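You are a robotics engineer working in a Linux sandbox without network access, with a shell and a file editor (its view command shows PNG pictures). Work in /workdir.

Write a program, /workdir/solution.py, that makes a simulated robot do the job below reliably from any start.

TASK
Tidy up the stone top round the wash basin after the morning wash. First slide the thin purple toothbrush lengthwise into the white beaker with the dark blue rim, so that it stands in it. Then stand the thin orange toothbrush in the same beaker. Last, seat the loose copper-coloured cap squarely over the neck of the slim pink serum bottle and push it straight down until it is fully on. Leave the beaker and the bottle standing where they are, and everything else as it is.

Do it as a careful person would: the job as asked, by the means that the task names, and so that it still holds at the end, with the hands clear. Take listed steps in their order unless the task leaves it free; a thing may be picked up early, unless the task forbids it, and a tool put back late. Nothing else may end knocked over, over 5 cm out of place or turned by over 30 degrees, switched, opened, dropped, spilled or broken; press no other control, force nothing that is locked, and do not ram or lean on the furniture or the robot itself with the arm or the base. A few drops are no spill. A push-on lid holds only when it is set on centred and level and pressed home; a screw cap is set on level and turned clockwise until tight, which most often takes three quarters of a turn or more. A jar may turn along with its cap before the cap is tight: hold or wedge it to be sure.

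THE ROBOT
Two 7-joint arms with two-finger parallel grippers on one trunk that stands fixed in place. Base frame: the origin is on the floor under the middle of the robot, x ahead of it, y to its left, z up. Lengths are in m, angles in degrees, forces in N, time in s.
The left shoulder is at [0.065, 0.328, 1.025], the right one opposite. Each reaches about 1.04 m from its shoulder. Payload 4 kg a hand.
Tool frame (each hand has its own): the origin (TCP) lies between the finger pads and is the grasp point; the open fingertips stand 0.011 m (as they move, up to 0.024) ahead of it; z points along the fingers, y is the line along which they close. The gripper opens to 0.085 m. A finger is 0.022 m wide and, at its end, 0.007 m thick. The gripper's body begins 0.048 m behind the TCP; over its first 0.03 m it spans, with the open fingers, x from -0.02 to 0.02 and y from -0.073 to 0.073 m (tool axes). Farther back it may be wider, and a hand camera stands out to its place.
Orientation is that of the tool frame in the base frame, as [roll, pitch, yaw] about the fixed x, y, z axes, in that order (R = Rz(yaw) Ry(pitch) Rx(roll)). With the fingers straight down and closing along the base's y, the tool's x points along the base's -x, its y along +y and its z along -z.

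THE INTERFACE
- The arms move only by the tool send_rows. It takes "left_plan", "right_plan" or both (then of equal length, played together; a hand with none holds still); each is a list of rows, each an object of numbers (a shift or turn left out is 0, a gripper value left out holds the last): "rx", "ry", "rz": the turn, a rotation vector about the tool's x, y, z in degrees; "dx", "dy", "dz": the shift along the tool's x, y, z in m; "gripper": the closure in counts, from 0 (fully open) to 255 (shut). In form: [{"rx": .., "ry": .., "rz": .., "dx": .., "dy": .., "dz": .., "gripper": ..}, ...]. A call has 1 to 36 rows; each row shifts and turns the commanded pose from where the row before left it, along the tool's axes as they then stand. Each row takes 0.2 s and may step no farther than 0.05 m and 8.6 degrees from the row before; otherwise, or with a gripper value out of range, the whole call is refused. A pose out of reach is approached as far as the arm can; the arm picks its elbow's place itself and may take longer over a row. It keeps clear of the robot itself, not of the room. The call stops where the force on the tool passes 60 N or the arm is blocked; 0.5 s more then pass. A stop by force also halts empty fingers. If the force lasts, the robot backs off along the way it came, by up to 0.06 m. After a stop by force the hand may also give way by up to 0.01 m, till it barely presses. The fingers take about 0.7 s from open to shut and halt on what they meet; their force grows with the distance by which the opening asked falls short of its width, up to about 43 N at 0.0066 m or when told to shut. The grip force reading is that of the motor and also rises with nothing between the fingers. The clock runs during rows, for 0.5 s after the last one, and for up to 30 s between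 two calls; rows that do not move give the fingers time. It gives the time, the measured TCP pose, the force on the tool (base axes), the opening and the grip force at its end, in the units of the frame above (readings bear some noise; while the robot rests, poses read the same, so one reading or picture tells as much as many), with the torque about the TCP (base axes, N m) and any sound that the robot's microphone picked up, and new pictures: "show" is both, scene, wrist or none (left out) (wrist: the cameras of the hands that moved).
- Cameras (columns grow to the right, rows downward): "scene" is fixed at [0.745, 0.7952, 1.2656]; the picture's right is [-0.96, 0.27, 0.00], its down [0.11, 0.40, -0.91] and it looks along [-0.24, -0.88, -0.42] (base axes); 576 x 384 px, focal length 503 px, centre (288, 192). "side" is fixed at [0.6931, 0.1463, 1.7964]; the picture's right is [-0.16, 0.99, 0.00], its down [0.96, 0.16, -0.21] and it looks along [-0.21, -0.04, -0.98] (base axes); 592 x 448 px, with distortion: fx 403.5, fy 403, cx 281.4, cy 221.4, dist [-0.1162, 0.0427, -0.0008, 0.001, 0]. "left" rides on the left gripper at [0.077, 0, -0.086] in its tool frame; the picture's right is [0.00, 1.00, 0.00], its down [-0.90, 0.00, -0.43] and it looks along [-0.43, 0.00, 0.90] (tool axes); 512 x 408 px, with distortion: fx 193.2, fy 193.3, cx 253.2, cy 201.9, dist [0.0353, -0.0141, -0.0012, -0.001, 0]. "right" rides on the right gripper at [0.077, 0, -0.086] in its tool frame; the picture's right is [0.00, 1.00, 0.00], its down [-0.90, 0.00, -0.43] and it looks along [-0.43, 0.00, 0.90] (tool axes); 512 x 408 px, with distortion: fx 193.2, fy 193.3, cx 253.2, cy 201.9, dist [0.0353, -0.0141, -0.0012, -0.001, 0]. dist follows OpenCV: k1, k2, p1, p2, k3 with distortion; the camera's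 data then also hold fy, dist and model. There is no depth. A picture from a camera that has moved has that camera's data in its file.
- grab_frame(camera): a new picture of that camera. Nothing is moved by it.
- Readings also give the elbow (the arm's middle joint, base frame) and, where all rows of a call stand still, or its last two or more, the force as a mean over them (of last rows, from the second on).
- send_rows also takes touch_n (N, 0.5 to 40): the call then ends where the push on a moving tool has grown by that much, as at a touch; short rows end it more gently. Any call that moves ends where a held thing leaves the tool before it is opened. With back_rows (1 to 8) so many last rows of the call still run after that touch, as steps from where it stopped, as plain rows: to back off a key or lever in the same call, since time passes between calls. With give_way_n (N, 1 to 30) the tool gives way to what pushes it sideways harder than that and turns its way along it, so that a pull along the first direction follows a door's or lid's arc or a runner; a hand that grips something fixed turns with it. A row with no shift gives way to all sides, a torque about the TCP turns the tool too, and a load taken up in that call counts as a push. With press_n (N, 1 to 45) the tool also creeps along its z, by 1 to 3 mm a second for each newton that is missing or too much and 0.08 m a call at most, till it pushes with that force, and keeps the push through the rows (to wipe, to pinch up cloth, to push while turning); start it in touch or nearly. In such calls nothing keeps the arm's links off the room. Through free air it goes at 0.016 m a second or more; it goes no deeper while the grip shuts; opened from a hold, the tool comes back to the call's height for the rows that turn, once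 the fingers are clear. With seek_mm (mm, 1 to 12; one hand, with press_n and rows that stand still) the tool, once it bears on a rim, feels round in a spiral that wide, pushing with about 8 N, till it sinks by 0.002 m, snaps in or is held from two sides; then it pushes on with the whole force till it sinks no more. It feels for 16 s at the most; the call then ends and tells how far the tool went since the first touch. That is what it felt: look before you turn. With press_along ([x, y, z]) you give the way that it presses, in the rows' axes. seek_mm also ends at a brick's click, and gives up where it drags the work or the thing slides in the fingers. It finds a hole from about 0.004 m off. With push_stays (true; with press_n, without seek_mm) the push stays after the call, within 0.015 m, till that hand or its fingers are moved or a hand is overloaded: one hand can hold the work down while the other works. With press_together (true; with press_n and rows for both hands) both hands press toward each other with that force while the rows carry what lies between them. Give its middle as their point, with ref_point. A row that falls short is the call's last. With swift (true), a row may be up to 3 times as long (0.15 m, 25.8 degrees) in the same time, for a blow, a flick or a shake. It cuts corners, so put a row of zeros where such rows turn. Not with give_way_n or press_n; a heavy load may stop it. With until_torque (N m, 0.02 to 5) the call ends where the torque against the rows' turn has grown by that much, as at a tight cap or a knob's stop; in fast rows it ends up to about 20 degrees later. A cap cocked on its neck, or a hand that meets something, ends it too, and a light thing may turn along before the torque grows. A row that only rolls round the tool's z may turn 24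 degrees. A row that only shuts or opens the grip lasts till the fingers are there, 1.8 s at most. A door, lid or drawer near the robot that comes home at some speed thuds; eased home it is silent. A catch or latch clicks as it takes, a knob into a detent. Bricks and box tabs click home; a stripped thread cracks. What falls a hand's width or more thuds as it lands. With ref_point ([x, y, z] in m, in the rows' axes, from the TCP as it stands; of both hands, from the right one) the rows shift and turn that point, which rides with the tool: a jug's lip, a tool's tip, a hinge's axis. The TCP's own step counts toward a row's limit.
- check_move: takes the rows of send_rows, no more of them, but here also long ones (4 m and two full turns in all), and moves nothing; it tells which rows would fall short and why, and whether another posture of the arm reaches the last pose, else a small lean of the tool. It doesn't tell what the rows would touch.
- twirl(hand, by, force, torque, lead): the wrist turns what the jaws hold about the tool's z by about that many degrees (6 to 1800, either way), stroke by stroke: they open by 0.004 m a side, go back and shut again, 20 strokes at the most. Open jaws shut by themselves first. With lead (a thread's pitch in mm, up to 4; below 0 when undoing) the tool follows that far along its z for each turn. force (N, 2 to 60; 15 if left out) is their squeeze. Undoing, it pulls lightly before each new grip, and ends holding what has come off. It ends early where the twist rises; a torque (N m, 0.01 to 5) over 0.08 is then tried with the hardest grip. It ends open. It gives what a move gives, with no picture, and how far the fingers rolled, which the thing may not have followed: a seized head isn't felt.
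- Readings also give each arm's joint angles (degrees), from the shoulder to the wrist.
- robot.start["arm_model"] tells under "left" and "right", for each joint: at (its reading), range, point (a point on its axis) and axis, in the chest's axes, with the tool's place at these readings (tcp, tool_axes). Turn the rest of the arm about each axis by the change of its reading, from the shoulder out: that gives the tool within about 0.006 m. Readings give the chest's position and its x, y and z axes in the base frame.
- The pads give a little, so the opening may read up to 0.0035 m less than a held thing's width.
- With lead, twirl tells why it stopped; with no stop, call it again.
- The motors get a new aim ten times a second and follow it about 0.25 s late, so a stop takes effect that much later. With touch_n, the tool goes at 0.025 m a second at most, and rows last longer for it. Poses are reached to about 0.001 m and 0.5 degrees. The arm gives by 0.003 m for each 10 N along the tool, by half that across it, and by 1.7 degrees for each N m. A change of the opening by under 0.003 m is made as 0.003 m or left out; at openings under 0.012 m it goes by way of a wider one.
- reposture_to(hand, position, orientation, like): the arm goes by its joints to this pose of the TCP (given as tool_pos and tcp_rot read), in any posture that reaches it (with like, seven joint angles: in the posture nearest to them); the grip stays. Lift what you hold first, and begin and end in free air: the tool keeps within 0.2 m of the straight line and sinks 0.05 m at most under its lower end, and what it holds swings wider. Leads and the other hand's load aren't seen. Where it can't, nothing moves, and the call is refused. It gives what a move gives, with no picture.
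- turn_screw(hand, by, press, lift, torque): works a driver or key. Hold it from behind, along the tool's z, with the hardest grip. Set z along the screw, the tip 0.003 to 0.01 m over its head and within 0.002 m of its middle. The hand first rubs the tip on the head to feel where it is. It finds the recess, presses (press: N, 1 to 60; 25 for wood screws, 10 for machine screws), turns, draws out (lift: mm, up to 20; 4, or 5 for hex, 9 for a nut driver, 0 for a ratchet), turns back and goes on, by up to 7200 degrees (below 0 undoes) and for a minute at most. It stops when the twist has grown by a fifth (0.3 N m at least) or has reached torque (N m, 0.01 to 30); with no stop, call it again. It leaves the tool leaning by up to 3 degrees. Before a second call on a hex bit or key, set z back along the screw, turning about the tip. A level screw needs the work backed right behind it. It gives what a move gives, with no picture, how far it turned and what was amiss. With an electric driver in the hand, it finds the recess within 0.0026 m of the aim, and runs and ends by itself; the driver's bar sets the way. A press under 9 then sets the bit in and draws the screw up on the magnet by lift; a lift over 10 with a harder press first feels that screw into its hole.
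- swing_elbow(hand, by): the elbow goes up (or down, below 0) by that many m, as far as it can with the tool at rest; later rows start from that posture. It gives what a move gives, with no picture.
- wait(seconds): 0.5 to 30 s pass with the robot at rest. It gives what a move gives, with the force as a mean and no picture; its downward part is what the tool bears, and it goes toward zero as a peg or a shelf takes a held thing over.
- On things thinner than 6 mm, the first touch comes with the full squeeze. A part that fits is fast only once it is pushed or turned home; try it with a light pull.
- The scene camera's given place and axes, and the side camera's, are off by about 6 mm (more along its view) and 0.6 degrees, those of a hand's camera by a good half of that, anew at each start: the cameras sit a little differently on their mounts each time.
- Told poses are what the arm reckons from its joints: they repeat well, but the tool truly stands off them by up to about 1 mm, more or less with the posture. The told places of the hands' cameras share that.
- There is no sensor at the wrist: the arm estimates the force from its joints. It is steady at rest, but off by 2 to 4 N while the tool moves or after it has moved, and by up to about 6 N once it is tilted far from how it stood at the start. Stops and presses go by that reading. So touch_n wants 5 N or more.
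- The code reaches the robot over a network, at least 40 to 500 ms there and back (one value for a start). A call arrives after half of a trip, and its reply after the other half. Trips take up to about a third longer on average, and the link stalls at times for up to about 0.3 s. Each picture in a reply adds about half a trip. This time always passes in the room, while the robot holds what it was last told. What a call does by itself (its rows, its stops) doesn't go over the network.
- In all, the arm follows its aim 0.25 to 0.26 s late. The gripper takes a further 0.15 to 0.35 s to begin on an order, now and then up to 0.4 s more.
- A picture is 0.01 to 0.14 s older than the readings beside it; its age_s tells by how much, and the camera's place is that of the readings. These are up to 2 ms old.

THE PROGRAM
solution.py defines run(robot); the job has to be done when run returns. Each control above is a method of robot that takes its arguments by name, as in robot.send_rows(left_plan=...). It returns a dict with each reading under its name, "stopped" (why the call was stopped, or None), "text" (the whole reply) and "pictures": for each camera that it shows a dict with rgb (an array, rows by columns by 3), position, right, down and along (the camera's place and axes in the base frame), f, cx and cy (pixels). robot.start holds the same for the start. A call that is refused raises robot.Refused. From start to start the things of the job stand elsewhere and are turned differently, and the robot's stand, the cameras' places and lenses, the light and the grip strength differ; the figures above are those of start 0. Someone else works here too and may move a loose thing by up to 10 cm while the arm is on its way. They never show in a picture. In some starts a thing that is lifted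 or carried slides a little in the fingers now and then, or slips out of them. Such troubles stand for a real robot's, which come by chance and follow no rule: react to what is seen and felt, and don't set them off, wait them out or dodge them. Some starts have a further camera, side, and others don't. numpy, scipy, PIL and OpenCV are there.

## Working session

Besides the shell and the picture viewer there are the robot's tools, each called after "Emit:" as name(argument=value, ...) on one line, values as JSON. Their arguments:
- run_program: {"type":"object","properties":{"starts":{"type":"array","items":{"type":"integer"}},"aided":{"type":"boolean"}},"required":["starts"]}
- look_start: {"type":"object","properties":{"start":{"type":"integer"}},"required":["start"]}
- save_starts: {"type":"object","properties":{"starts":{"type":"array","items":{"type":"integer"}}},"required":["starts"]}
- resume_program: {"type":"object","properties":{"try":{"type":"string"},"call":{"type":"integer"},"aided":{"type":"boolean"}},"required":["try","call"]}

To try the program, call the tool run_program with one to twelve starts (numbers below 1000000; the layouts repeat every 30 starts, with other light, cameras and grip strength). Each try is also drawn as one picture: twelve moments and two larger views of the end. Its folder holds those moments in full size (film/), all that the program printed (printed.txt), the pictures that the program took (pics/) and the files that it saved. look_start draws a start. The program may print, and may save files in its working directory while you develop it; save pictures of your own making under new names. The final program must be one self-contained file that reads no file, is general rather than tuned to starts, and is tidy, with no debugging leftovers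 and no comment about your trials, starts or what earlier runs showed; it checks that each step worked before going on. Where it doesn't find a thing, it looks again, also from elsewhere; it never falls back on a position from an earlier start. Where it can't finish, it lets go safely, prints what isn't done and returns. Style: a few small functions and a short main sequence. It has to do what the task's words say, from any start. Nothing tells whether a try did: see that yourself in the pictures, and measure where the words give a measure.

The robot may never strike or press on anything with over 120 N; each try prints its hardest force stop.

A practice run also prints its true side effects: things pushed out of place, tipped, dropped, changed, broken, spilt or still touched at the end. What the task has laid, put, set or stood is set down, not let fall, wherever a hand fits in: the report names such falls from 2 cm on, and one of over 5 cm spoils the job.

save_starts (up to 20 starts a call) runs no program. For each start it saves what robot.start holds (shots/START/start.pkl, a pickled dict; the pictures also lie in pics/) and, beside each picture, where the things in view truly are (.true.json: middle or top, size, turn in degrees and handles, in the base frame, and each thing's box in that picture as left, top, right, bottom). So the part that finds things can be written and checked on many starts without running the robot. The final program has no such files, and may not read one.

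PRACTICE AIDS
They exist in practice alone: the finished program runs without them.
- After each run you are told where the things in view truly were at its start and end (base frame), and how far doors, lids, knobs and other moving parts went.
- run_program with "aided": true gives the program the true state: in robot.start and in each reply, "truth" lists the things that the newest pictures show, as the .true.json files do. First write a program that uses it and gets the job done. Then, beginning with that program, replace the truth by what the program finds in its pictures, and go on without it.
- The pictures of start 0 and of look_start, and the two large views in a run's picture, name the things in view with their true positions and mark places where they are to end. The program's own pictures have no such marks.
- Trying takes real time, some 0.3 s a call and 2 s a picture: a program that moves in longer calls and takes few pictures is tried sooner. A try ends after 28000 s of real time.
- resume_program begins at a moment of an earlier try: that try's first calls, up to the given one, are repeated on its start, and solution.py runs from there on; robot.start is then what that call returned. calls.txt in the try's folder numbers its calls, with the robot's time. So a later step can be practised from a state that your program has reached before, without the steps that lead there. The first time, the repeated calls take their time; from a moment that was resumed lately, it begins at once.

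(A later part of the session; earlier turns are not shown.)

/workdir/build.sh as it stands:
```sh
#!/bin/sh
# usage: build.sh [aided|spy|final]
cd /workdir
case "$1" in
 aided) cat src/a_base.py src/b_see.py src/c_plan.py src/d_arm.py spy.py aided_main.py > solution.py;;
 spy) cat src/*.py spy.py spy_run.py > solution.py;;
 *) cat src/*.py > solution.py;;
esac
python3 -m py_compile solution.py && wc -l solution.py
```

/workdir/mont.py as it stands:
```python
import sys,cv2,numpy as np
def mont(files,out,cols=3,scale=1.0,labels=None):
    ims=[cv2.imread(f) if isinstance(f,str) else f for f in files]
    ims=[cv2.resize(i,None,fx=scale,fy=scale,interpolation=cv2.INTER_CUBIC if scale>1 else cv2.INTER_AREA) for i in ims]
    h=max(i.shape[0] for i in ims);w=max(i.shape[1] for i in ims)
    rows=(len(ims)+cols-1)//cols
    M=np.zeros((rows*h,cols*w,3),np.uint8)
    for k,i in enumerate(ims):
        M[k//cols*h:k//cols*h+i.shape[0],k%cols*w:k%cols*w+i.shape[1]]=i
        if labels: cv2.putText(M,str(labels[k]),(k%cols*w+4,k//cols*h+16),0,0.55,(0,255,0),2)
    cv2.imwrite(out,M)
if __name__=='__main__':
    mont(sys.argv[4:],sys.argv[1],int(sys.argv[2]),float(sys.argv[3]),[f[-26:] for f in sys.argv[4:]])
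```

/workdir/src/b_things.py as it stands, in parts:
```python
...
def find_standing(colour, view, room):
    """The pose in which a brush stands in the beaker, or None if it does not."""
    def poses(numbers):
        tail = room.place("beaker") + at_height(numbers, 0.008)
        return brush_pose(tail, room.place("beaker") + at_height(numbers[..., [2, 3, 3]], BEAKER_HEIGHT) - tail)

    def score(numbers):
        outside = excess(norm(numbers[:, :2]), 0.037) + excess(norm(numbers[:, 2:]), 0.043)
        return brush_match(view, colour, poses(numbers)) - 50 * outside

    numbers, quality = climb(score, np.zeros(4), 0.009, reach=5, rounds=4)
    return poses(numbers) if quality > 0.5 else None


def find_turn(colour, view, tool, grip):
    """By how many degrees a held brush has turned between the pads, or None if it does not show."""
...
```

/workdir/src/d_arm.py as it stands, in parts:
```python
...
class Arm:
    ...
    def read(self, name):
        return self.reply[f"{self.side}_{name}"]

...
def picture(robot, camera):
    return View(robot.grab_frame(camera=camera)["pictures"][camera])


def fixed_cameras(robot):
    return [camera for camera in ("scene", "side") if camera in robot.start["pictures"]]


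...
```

```bash
cd /workdir && cat src/d_arm.py src/e_job.py
```

```text
# ---------------------------------------------------------------- the arms

def rows_through(poses, step):
    """Rows that lead from the first pose along the others, in even steps of at most this length."""
    poses = np.array(poses)
    effort = [max(distance / step, angle / 6, 1e-6) for distance, angle in map(gap, poses, poses[1:])]
    knots = np.r_[0, np.cumsum(effort)]
    marks = np.linspace(0, knots[-1], int(np.ceil(knots[-1])) + 1)
    T = join(interp1d(knots, origin(poses), axis=0)(marks), Slerp(knots, Rotation.from_matrix(poses[:, :3, :3]))(marks).as_matrix())
    steps = np.linalg.inv(T[:-1]) @ T[1:]
    numbers = np.c_[origin(steps), Rotation.from_matrix(steps[:, :3, :3]).as_rotvec(degrees=True)]
    return [dict(zip(("dx", "dy", "dz", "rx", "ry", "rz"), row)) for row in numbers.tolist()]


class Arm:
    """One arm with its gripper and camera."""

    def __init__(self, robot, side, room):
        self.robot, self.side, self.room, self.reply = robot, side, room, robot.start
        self.load = self.taken_at = None
        self.camera_offset, self.heard = 0.0, ""

    def read(self, name):
        return self.reply[f"{self.side}_{name}"]

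    @property
    def pose(self):
        return pose(self.read("tool_pos"), "xyz", self.read("tcp_rot"))

    def spheres(self):
        hand = hand_spheres(self.read("opening"))
        return hand if self.load is None else np.r_[hand, self.load]

    def note(self, reply):
        """Take in a reply; tell why the call was stopped, if it was."""
        self.reply, self.heard = reply, self.heard + (reply.get("heard") or "")
        if self.load is not None and (self.read("opening") < 0.004 or "left the tool" in (reply["stopped"] or "")):
            self.load = None
            raise Setback("it slipped out of the fingers")
        return reply["stopped"]

    def send(self, rows, **options):
        for first in range(0, len(rows), 36):
            if self.note(self.robot.send_rows(**{f"{self.side}_plan": rows[first:first + 36]}, **options)):
                return self.reply["stopped"]

    def move(self, *poses, step=0.025):
        """Go along these poses in straight lines."""
        stopped = self.send(rows_through([self.pose, *poses], step) + [{}, {}])
        if stopped or gap(self.pose, poses[-1])[0] > 0.015:
            raise Setback(stopped or "the arm fell short")

    def feel(self, goal, step=0.004):
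        """Go slowly till the goal or till something is touched twice in one place; tell how far short that is."""
        for _ in range(4):
            start = self.pose
            if not self.send(rows_through([start, goal], step), touch_n=7) or gap(start, self.pose)[0] < 0.003:
                break
        return gap(self.pose, goal)[0]

    def press(self, force):
        self.send([{}] * 7, press_n=force, press_along=(-self.pose[2, :3]).tolist())

    def travel(self, goal):
        """Go to a pose, over the things that stand in the way, and keep the elbow up."""
        wanted, now = posture(self.side, goal)[0], self.read("joint angles")
        if wanted[5] * now[5] < 0 or abs(wanted[4] - now[4]) > 110 or abs(now[2]) > 60:
            self.reposture(goal)
        self.move(*route(self.side, self.pose, self.read("joint angles")[6], goal, self.spheres(), self.room.posts()))
        if abs(self.read("joint angles")[2]) > 25:
            self.note(self.robot.swing_elbow(hand=self.side, by=0.2))

    def reposture(self, goal):
        """Bend the wrist the other way, by the joints, high above the things."""
        here, there = (reachable(self.side, shifted(T, UP * excess(COUNTER + 0.33, origin(T)[2]))) for T in (self.pose, goal))
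        self.move(shifted(self.pose, UP * min(0.06, origin(here)[2] - origin(self.pose)[2])), here)
        try:
            self.note(self.robot.reposture_to(
                hand=self.side, position=origin(there).tolist(), like=posture(self.side, there)[0].tolist(),
                orientation=Rotation.from_matrix(there[:3, :3]).as_euler("xyz", degrees=True).tolist()))
        except self.robot.Refused:
            pass

    def park(self):
        goal = pointing([0.3, 0.33 * SIDES[self.side], 1.13], 0.0, 0.0)
        if gap(self.pose, goal)[0] > 0.03:
            self.travel(goal)

    def grip(self, opening):
        self.load = None
        self.send([{"gripper": int(np.clip(255 - opening * 2950, 0, 255))}])
        return self.read("opening")

    def set_down(self, tool):
        """Lay what is held on the counter, with the tool in this pose, and rise clear of it."""
        self.travel(shifted(tool, HOVER))
        self.move(shifted(tool, 0.4 * HOVER))
        self.feel(tool, step=0.003)
        self.grip(self.read("opening") + 0.025)
        self.move(shifted(self.pose, HOVER))

    def look(self):
        view = picture(self.robot, self.side)
        view.eye = view.eye - self.camera_offset * self.pose[:3, 1]
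        return view

    def look_at(self, target, aside=0):
        """Go to an easy pose from which the camera sees the target ahead of the fingers, and look."""
        yaw, tilt, distance = np.array(list(product(range(-60, 61, 15), range(0, 66, 5), (0.25, 0.3)))).T
        T = pointing((0, 0, 0), bearing(target - shoulder(self.side)) + yaw, tilt)
        sight = np.array([0.077, 0, -0.086]) + np.outer(distance, [-0.2, 0, 1])
        T = shifted(T, target - apply(T, sight[:, None])[:, 0])
        cost = (strain(self.side, T) + ((tilt - 15) / 30) ** 2 + ((yaw - aside) / 40) ** 2 + 10 * distance
                + crowding(clearance(T, self.spheres(), self.room.posts()) - 0.02))
        self.travel(T[cost.argmin()])
        return self.look()


def picture(robot, camera):
    return View(robot.grab_frame(camera=camera)["pictures"][camera])


def fixed_cameras(robot):
    return [camera for camera in ("scene", "side") if camera in robot.start["pictures"]]


def take_turn(arms, side):
    """The arm of this side, with the other one out of its way."""
    for arm in arms.values():
        if arm.side != side:
            arm.park()
    return arms[side]


# ---------------------------------------------------------------- the steps of the job

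def survey(arms, room, thorough):
    """Look over the whole top and find the things; look from more places if one is missing."""
    middle = room.middle()
    ahead = bearing(middle)
    arm = take_turn(arms, min(SIDES, key=lambda side: norm(middle - shoulder(side))))
    views = [] if thorough else [View(shot) for shot in arm.robot.start["pictures"].values()]
    names = [name for name in (*ROUND, *BRUSHES) if name not in room.standing]
    for count, (aside, turn) in enumerate(((-0.15, 0), (0.15, 0), (0.12, 30), (0, 0), (-0.12, -30)), 1):
        place = at_height(middle - 0.24 * heading(ahead) + aside * heading(ahead + 90), COUNTER + 0.33)
        arm.travel(reachable(arm.side, pointing(place, ahead + turn, 35)))
        views.append(arm.look())
        if count == 2 and not thorough:
            room.map_stone(views)
            if all([locate(name, views, room, room.top) for name in names]):
                return
    views += [picture(arm.robot, camera) for camera in fixed_cameras(arm.robot)]
    missing = [name for name in names if not locate(name, views, room, room.top)]
    if missing:
        raise Setback(f"not found: {', '.join(missing)}")


def look_again(arm, room, name):
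    """Find a thing anew near its last place, in a close picture; tell how far it is from there."""
    before = room.things[name]
    if not locate(name, [arm.look()], room, room.around(name)):
        return np.inf
    distance, angle = gap(before, room.things[name])
    return max(distance, angle / 700)


def pick_up(arms, room, name, planner, opening, width):
    """Take a thing off the counter, following it if it has been moved; give the arm and the plan."""
    for _ in range(6):
        side, grip, rest = planner(name, room)
        arm = take_turn(arms, side)
        arm.grip(opening)
        arm.travel(shifted(room.things[name] @ grip, HOVER))
        moved = look_again(arm, room, name)
        if moved < 0.025:
            tool = room.things[name] @ grip
            arm.move(shifted(tool, 0.5 * HOVER))
            short = arm.feel(tool)
            if look_again(arm, room, name) < 0.012 and short < 0.005:
                break
            arm.move(shifted(arm.pose, HOVER))
            moved = look_again(arm, room, name)
        if moved == np.inf:
            raise Setback("it is no longer in view")
    else:
        raise Setback("the hand does not get down to it")
    if abs(arm.grip(0) - width) > 0.005:
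        arm.grip(opening)
        raise Setback("the fingers missed it")
    inside = [[0, 0, CAP_HEIGHT / 2]] if name == "cap" else np.outer(np.linspace(0, BRUSH_LENGTH, 7), [1, 0, 0])
    arm.load = np.c_[apply(np.linalg.inv(grip), inside), np.full(len(inside), width / 2 + 0.013)]
    arm.taken_at = tool
    return arm, grip, rest


def align_camera(arm, colour, grip):
    """The fingers have centred the brush: what the camera sees beside that is its own offset."""
    view, brush, across = arm.look(), arm.pose @ np.linalg.inv(grip), arm.pose[:3, 1]
    offset, quality = climb(lambda y: brush_match(view, colour, shifted(brush, y * across)), [0], 0.002, reach=5)
    if quality > 0.4:
        arm.camera_offset += offset[0]


def inspect_beaker(arm, room, colours):
    """Find the beaker anew, and note which of these brushes stand in it; look from elsewhere if one is missed."""
    found = False
    for aside in (0, 40, -40):
        view = arm.look_at(room.place("beaker") + BEAKER_HEIGHT * UP, aside)
        if locate("beaker", [view], room, room.around("beaker")):
            found = True
            poses = {colour: find_standing(colour, view, room) for colour in colours}
            room.things.update({colour: brush for colour, brush in poses.items() if brush is not None})
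            colours = {colour for colour, brush in poses.items() if brush is None}
            room.standing |= set(poses) - colours
            if not colours:
                break
    if not found:
        raise Setback("the beaker is not where it was")
    room.standing -= colours


def line_up(arm, room, colour, grip):
    """Hold the brush over the beaker, in line with its way in, allowing for any turn between the pads."""
    for _ in range(4):
        stands, costs = plan_insertion(arm.side, grip[None], room)
        stand = cheapest([(costs[0], stands[0])])[0]
        arm.travel(shifted(stand @ grip, 0.15 * stand[:3, 0]))
        turns = (find_turn(colour, picture(arm.robot, camera), arm.pose, grip) for camera in fixed_cameras(arm.robot))
        turn = next((turn for turn in turns if turn is not None), 0)
        grip = turned_grip(grip, turn)
        if abs(turn) < 4:
            return stand @ grip, stand[:3, 0]
    raise Setback("the brush keeps turning in the fingers")


def stand_brush(arms, room, colour):
    for _ in range(3):
        arm, grip, spot = pick_up(arms, room, colour, plan_brush, BRUSH_OPENING, 2 * HANDLE_RADIUS)
        align_camera(arm, colour, grip)
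        arm.move(shifted(arm.pose, HOVER))
        if spot is None:
            break
        arm.set_down(spot @ grip)
        room.things[colour] = spot
    else:
        raise Setback("no hand can take it to the beaker")
    inspect_beaker(arm, room, set(room.standing))
    tool, axis = line_up(arm, room, colour, grip)
    arm.move(shifted(tool, 0.135 * axis), step=0.01)
    arm.feel(shifted(tool, 0.025 * axis), step=0.005)
    if arm.feel(shifted(tool, -0.012 * axis), step=0.002) > 0.027:
        raise Setback("the brush does not reach the beaker's floor")
    arm.grip(BRUSH_OPENING)
    arm.move(withdrawn(arm.pose), step=0.008)
    inspect_beaker(arm, room, room.standing | {colour})
    if colour not in room.standing:
        raise Setback("the brush does not stand in the beaker")


def sight_neck(arm, room, tilt):
    """With cap and bottle in one picture, work out the tool pose that holds the cap fully on the bottle."""
    for _ in range(3):
        poses, costs = seat_options(arm.side, tilt, room)
        seat = cheapest(zip(costs, poses))[0]
        ahead = np.cross(UP, seat[:3, 1])
        arm.travel(shifted(seat, 0.05 * UP - (0.06 + 0.0003 * abs(tilt - 20)) * ahead))
        view, bottle = arm.look(), room.place("bottle")
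        if not locate("bottle", [view], room, room.around("bottle")):
            raise Setback("the bottle is not where it was")
        if norm(room.place("bottle") - bottle) < 0.012:
            top = origin(arm.pose) + (CAP_HEIGHT - CAP_GRIP_HEIGHT) * UP
            held = climb(lambda xy: outline(view, "warm", top + np.c_[xy, 0 * xy[:, 0]], CAP_RADIUS - 0.001, 0, 0.002),
                         [0, 0], 0.002, reach=5)[0]
            return shifted(seat, room.place("bottle") - bottle - [*held, 0])
    raise Setback("the bottle does not keep still")


def slip_on(arm, seat):
    """Lower the cap over the neck; where it lands on top of it, lift it and try a little to one side."""
    rings = [(0, 0)] + [(radius, angle) for radius, step in ((0.003, 60), (0.006, 30)) for angle in range(0, 360, step)]
    for radius, angle in rings:
        aim = shifted(seat, radius * heading(bearing(seat[:3, 1]) + 90 + angle))
        clear = origin(seat)[2] + BOTTLE_HEIGHT - SHOULDER_HEIGHT + 0.007
        lifted = shifted(arm.pose, UP * excess(clear, origin(arm.pose)[2]))
        arm.move(lifted, shifted(aim, UP * (clear - origin(aim)[2])), step=0.008)
        if arm.feel(shifted(aim, -0.004 * UP), step=0.002) < 0.014:
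            return
    raise Setback("the cap does not find the neck")


def push_home(arm):
    """Push straight down, harder each time, till the cap snaps on or the fingers slide; then ease off."""
    start = origin(arm.pose)[2]
    for force in (15, 25, 35, 45):
        arm.press(force)
        if "snap" in arm.heard or origin(arm.pose)[2] < start - 0.008:
            break
    arm.press(6)


def fit_cap(arms, room, name):
    arm, _, tilt = pick_up(arms, room, name, plan_cap, CAP_OPENING, 2 * CAP_RADIUS)
    del room.things[name]
    arm.move(shifted(arm.pose, HOVER))
    seat = sight_neck(arm, room, tilt)
    arm.heard = ""
    slip_on(arm, seat)
    arm.load, room.things[name] = None, shifted(room.things["bottle"], SHOULDER_HEIGHT * UP)
    push_home(arm)
    arm.grip(CAP_OPENING)
    arm.move(shifted(seat, 0.06 * UP), step=0.01)
    if "snap" not in arm.heard:
        arm.grip(0)
        top = room.place(name) + CAP_HEIGHT * UP
        tips = apply(seat, [[-0.011 * np.sign(tilt), 0, FINGERTIP]])[0]
        arm.travel(shifted(seat, top - tips + 0.02 * UP))
        arm.feel(shifted(seat, top - tips - 0.008 * UP), step=0.002)
        push_home(arm)
        arm.move(shifted(arm.pose, 0.05 * UP), step=0.01)
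    view = arm.look_at(room.place(name) + CAP_HEIGHT * UP)
    if not locate(name, [view], room, room.around("bottle", 0.03) + SHOULDER_HEIGHT * UP):
        raise Setback("the cap is not on the bottle")
    if "snap" not in arm.heard:
        raise Setback("the cap did not snap on")


def let_go(arms, room):
    """Put back what a hand still holds."""
    for arm in arms.values():
        if arm.load is not None:
            arm.look_at(room.place("beaker") + BEAKER_HEIGHT * UP)
            arm.set_down(arm.taken_at)


def persist(arms, room, step, name):
    """Do a step, and after a setback let go, look round and begin it again; tell whether it got done."""
    for attempt in range(6):
        try:
            let_go(arms, room)
            if attempt or not room.things:
                survey(arms, room, thorough=attempt > 0)
            step(arms, room, name)
            return True
        except (Setback, arms["left"].robot.Refused) as trouble:
            print(f"{name}: {trouble}")
    return False


def run(robot):
    room = Room(robot.start["pictures"]["scene"]["position"])
    room.map_stone([View(shot) for shot in robot.start["pictures"].values()])
    arms = {side: Arm(robot, side, room) for side in SIDES}
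    to_do = [(stand_brush, "purple"), (stand_brush, "orange"), (fit_cap, "cap")]
    while to_do and persist(arms, room, *to_do[0]):
        to_do.pop(0)
    let_go(arms, room)
    for arm in arms.values():
        arm.park()
    print("Not done: " + ", ".join(name for _, name in to_do) if to_do else "Done.")
```

```bash
cd /workdir && cat spy.py spy_run.py dev.py ev.py
```

```text
import pickle,time
LOG=[];TR={};TAG=['start'];HELD=[None];OUT=[]
def say(*a): OUT.append(' '.join(map(str,a)))
class Spy:
    """development wrapper: logs calls, pictures and truth"""
    def __init__(s,robot): s.r=robot;s.start=robot.start;s.Refused=robot.Refused;s.last=robot.start;s.n=0;s.note(robot.start,'start',{})
    def note(s,r,name,k):
        if 'left_tool_pos' in r: s.last=r
        for t in r.get('truth') or []:
            n={'white beaker':'beaker','serum bottle':'bottle','serum cap':'cap'}.get(t['name'])
            if t['name']=='toothbrush':
                both=[x for x in r['truth'] if x['name']=='toothbrush']
                n=('purple','orange')[both.index(t)] if len(both)==2 else min(('purple','orange'),key=lambda c:np.linalg.norm(np.array(TR[c]['centre'])-t['centre'])-(0.9 if c==HELD[0] and t['centre'][2]>0.83 and np.linalg.norm(np.array(TR[{'purple':'orange','orange':'purple'}[c]]['centre'])-t['centre'])>0.02 else 0) if c in TR else 9)
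            if n:
                if n in TR and n!=HELD[0]:
                    d=np.array(t.get('centre',t.get('top')))-TR[n].get('centre',TR[n].get('top'))
                    if np.linalg.norm(d)>0.003: say('CHANGE',n,np.round(d,3),'yaw',TR[n].get('yaw'),t.get('yaw'),'tilt',t.get('tilt'),'t',TR[n]['t'],s.last['t'],TAG[0])
                TR[n]=dict(t,t=s.last['t'])
        for cam,p in (r.get('pictures') or {}).items():
            q=dict(p);q['rgb']=cv2.imencode('.png',p['rgb'])[1]
            LOG.append(dict(cam=cam,pic=q,tag=TAG[0],truth=dict(TR),t=s.last['t'],read={a:b for a,b in s.last.items() if a.endswith(('_pos','_rot','opening'))}))
        if name not in('start','grab_frame'):
            h=k.get('hand') or ('left' if 'left_plan' in k else 'right')
            say(f"  #{s.n} {r['t']:.1f} {name[:5]} {h[0]} {r[h+'_tool_pos']} F{r[h+'_contact_force']} op{r[h+'_opening']} q{[int(x) for x in r[h+'_joint angles']]}",(r['stopped'] or '')[:110],r.get('heard') or '')
    def __getattr__(s,name):
        def f(**k):
            s.n+=1;r=getattr(s.r,name)(**k);s.note(r,name,k);return r
        return f
def dump():
    pickle.dump(LOG,open('log.pkl','wb'));open('trace.txt','w').write('\n'.join(OUT)+'\n')

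def _wrap(name,show=None):
    f=globals()[name]
    def g(*a,**k):
        old=TAG[0];TAG[0]=name+':'+next((x for x in a if isinstance(x,str)),'')
        try: r=f(*a,**k)
        except Setback as e: say('SETBACK',name,e);raise
        finally: TAG[0]=old
        if show: show(r,*a)
        return r
    globals()[name]=g
def _tp(n): t=TR[n];return np.array(t.get('centre',t.get('top')))
def _loc(r,name,views,room,places):
    say('LOCATE',name,len(views),r,np.round(room.place(name),3) if r else '',np.round((room.place(name)-_tp(name))[:2]*1000,1) if r and name in TR else '')
def _pick(r,arms,room,name,*a): HELD[0]=name;say('PICKED',name,r[0].side,'relay' if isinstance(r[2],np.ndarray) else r[2])
for n in('survey','look_again','inspect_beaker','line_up','slip_on','push_home','stand_brush','fit_cap'): _wrap(n)
_wrap('locate',_loc);_wrap('pick_up',_pick)
_wrap('align_camera',lambda r,arm,*a:say('OFFSET',round(arm.camera_offset*1000,1)))
_wrap('find_turn',lambda r,c,v,tool,grip:say('TURN',r,'tail-true',np.round((np.array(TR[c]['centre'])-along_brush(tool@np.linalg.inv(turned_grip(grip,r or 0)),[0.09])[0])*1000,1) if c in TR else ''))
_wrap('find_standing',lambda r,c,v,room:say('STANDING',c,r is not None and (np.round(origin(r)-room.place('beaker'),3),np.round(r[:3,0],2)),TR.get(c,{}).get('yaw'),TR.get(c,{}).get('foot_top_z')))
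_wrap('sight_neck',lambda r,arm,room,tilt:say('SIGHT err',np.round((origin(r)+_tp('cap')-origin(arm.pose)-_tp('bottle'))[:2]*1000,1) if 'cap' in TR else '','tilt',tilt,TR.get('cap',{}).get('tilt')))
_cheap=cheapest
def cheapest(o):
    o=list(o);b=min(o,key=lambda x:x[0]);say('COST',round(float(b[0]),1),b[1] if isinstance(b[1],str) else '');return _cheap(o)
_run=run
def run(robot):
    try: _run(Spy(robot))
    finally: dump()
import pickle,json,glob,numpy as np,cv2
from mont import mont
def load(s): return pickle.load(open(f'/workdir/shots/{s}/start.pkl','rb'))
def project(pic,P):
    d=np.asarray(P,float)-pic['position']
    z=d@pic['along'];z=np.where(z>0.01,z,np.nan)
    x=d@pic['right']/z;y=d@pic['down']/z
    k1,k2,p1,p2,k3=pic.get('dist',np.zeros(5))
    r=x*x+y*y; r=np.where(r<3.2,r,np.nan)
    g=1+k1*r+k2*r*r+k3*r**3
    u=x*g+2*p1*x*y+p2*(r+2*x*x);v=y*g+p1*(r+2*y*y)+2*p2*x*y
    return np.nan_to_num(np.stack([pic['f']*u+pic['cx'],pic.get('fy',pic['f'])*v+pic['cy']],-1),nan=-1e4)
def ortho(pic,z=0.804,res=0.003,xr=(-0.2,1.4),yr=(-1.1,1.1)):
    X,Y=np.meshgrid(np.arange(xr[1],xr[0],-res),np.arange(yr[1],yr[0],-res),indexing='ij')
    uv=project(pic,np.stack([X,Y,np.full_like(X,z)],-1)).astype(np.float32)
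    im=cv2.remap(pic['rgb'][...,::-1].copy(),uv[...,0],uv[...,1],cv2.INTER_LINEAR)
    for x in np.arange(-0.2,1.41,0.2):
        r=int((xr[1]-x)/res);cv2.line(im,(0,r),(9999,r),(0,160,0),1);cv2.putText(im,f'{x:.1f}',(0,r),0,0.4,(0,255,255))
    for y in np.arange(-1,1.1,0.2):
        c=int((yr[1]-y)/res);cv2.line(im,(c,0),(c,9999),(0,160,0),1);cv2.putText(im,f'{y:.1f}',(c,30),0,0.4,(0,255,255))
    return im
def truth(s):
    """true things of a start: purple/orange (tail, dir), beaker, bottle, cap"""
    T={}
    br={}
    for k in (s%30,s%30+30,s%30+60,s%30+90,s):
        for f in glob.glob(f'/workdir/shots/{k}/pics/*.true.json'):
            for t in json.load(open(f))['things']:
                if t['name']=='toothbrush': br[tuple(np.round(t['centre'],1))+(round(t['yaw']/5),)]=t
                if t['name']=='white beaker': T['beaker']=np.array(t['top'])
                if t['name']=='serum bottle': T['bottle']=np.array(t['centre'])
                if t['name']=='serum cap': T['cap']=np.array(t['centre'])
    pic=load(s%30)['pictures']['side']
    for t in br.values():
        a=np.radians(t['yaw']);u=np.array([np.cos(a),np.sin(a),0]);tail=np.array(t['centre'])-0.09*u;tail[2]=0.8095
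        uv=project(pic,tail+np.outer(np.linspace(0.01,0.14,20),u))
        best={}
        hsv=cv2.cvtColor(pic['rgb'],cv2.COLOR_RGB2HSV_FULL).astype(int)
        pm=((hsv[...,0]>175)&(hsv[...,0]<210)&(hsv[...,1]>80)).astype(np.uint8);om=((hsv[...,0]>8)&(hsv[...,0]<28)&(hsv[...,1]>120)).astype(np.uint8)
        sc=[cv2.remap(cv2.dilate(m,np.ones((15,15))),uv[None,:,0].astype('f'),uv[None,:,1].astype('f'),0).sum() for m in (pm,om)]
        T['purple' if sc[0]>sc[1] else 'orange']=(tail,u)
    extra={13:(0.69,0.19),16:(0.69,0.283),22:(0.69,0.16),26:(0.69,0.25)}
    if 'cap' not in T: T['cap_missing']=True
    return T
def log(run):
    L=pickle.load(open(f'/workdir/runs/{run}/log.pkl','rb'))
    for e in L: e['pic']['rgb']=cv2.imdecode(e['pic']['rgb'],1)
    return L
def show(run,tags,cams=('left','right'),cols=3,scale=1,out='tmp/a.png'):
    L=[e for r in run.split() for e in log(r) if e['tag'] in tags.split() and e['cam'] in cams]
    mont([e['pic']['rgb'][...,::-1].copy() for e in L],out,cols,scale,[e['tag'] for e in L])
import dev,time,sys,glob,os,pickle
exec(''.join(open(f).read() for f in sorted(glob.glob('/workdir/src/[a-d]*.py'))))
np.set_printoptions(precision=1,suppress=True,linewidth=200)
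RUNS=['006_start1','006_start2']+[f'008_start{s}' for s in (0,3,4,5,9,13,16,19,21,23,24,27)]
def tpos(e,n):
    t=e['truth'][n];return np.array(t.get('centre',t.get('top')))
def crop(e,P,half,size=200):
    v=View(e['pic']);c=v.project(P);h=half*v.focal[0]/((P-v.eye)@v.axes[2]);k=size/2/h
    M=np.array([[k,0,size/2-k*c[0]],[0,k,size/2-k*c[1]]])
    return v,M,cv2.warpAffine(e['pic']['rgb'][...,::-1].copy(),M,(size,size),flags=cv2.INTER_CUBIC)
```

```bash
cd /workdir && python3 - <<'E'
import re
p='src/e_job.py';s=open(p).read()
s=s.replace('''        turns = (find_turn(colour, picture(arm.robot, camera), arm.pose, grip) for camera in fixed_cameras(arm.robot))
        turn = next((turn for turn in turns if turn is not None), 0)
''','''        turn = find_turn(colour, picture(arm.robot, "scene"), arm.pose, grip) or 0
''')
open(p,'w').write(s)
p='src/b_things.py';s=open(p).read()
s=s.replace("return poses(numbers) if quality > 0.5 else None","return poses(numbers) if quality > 0.72 else None")
open(p,'w').write(s)
E
./build.sh spy; ls runs
```

```text
1022 solution.py
003_start0
004_start0
005_start1
005_start4
006_start1
006_start2
006_start4
007_start4
008_start0
008_start13
008_start16
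008_start19
008_start21
008_start23
008_start24
008_start27
008_start3
008_start4
008_start5
008_start9
```

Emit:
run_program(starts=[0,1], aided=true)

```text
start 0: the program ran to its end; ended at 236 s after 106 calls; force stops 0; side effects: none; picture: runs/009_start0/film.png
truly, at the start (base frame, m): toothbrush middle [0.625, 0.152, 0.812], turned -2.0 degrees; white beaker top [0.801, 0.227, 0.808], turned -81.0 degrees; toothbrush middle [0.509, -0.111, 0.812], turned -96.0 degrees; serum bottle middle [0.678, 0.222, 0.871], turned -158.0 degrees; serum cap middle [0.651, 0.3, 0.831], turned -90.0 degrees
truly, at the end (base frame, m): toothbrush middle [0.816, 0.22, 0.887], turned -19.0 degrees; white beaker top [0.8, 0.228, 0.808], turned -81.0 degrees; toothbrush middle [0.82, 0.23, 0.888], turned -19.0 degrees; serum bottle middle [0.679, 0.223, 0.871], turned -158.0 degrees; serum cap middle [0.679, 0.223, 0.937], turned -84.0 degrees; face mask sachet middle [0.572, -0.578, 0.878], turned 180.0 degrees
truly, parts that move: switch box cover turns from 0 (shut) to 120 (open) degrees: -0 at the start, -0 to -0 on the way, -0 at the end; basin tap lever turns from 0 (shut) to 25 (open) degrees: -0 at the start, -0 to -0 on the way, -0 at the end; vanity left door turns from 0 (shut) to 100 (open) degrees: 0 at the start, 0 to 0 on the way, 0 at the end; vanity right door turns from 0 (shut) to 84 (open) degrees: 0 at the start, 0 to 0 on the way, 0 at the end
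Done.

start 1: the program ran to its end; ended at 234 s after 103 calls; force stops 0; side effects: none; picture: runs/009_start1/film.png
truly, at the start (base frame, m): toothbrush middle [0.54, -0.014, 0.812], turned -58.0 degrees; white beaker top [0.788, 0.286, 0.808], turned -64.0 degrees; toothbrush middle [0.597, -0.382, 0.812], turned -84.0 degrees; serum bottle middle [0.758, 0.125, 0.871], turned 165.0 degrees; serum cap middle [0.667, 0.25, 0.831], turned -90.0 degrees
truly, at the end (base frame, m): toothbrush middle [0.805, 0.289, 0.886], turned 7.0 degrees; white beaker top [0.788, 0.287, 0.808], turned -66.0 degrees; toothbrush middle [0.805, 0.301, 0.889], turned 5.0 degrees; serum bottle middle [0.758, 0.125, 0.871], turned 166.0 degrees
truly, parts that move: switch box cover turns from 0 (shut) to 120 (open) degrees: -0 at the start, -0 to -0 on the way, -0 at the end; basin tap lever turns from 0 (shut) to 25 (open) degrees: -0 at the start, -0 to -0 on the way, -0 at the end; vanity left door turns from 0 (shut) to 100 (open) degrees: 0 at the start, 0 to 0 on the way, 0 at the end
Done.
```

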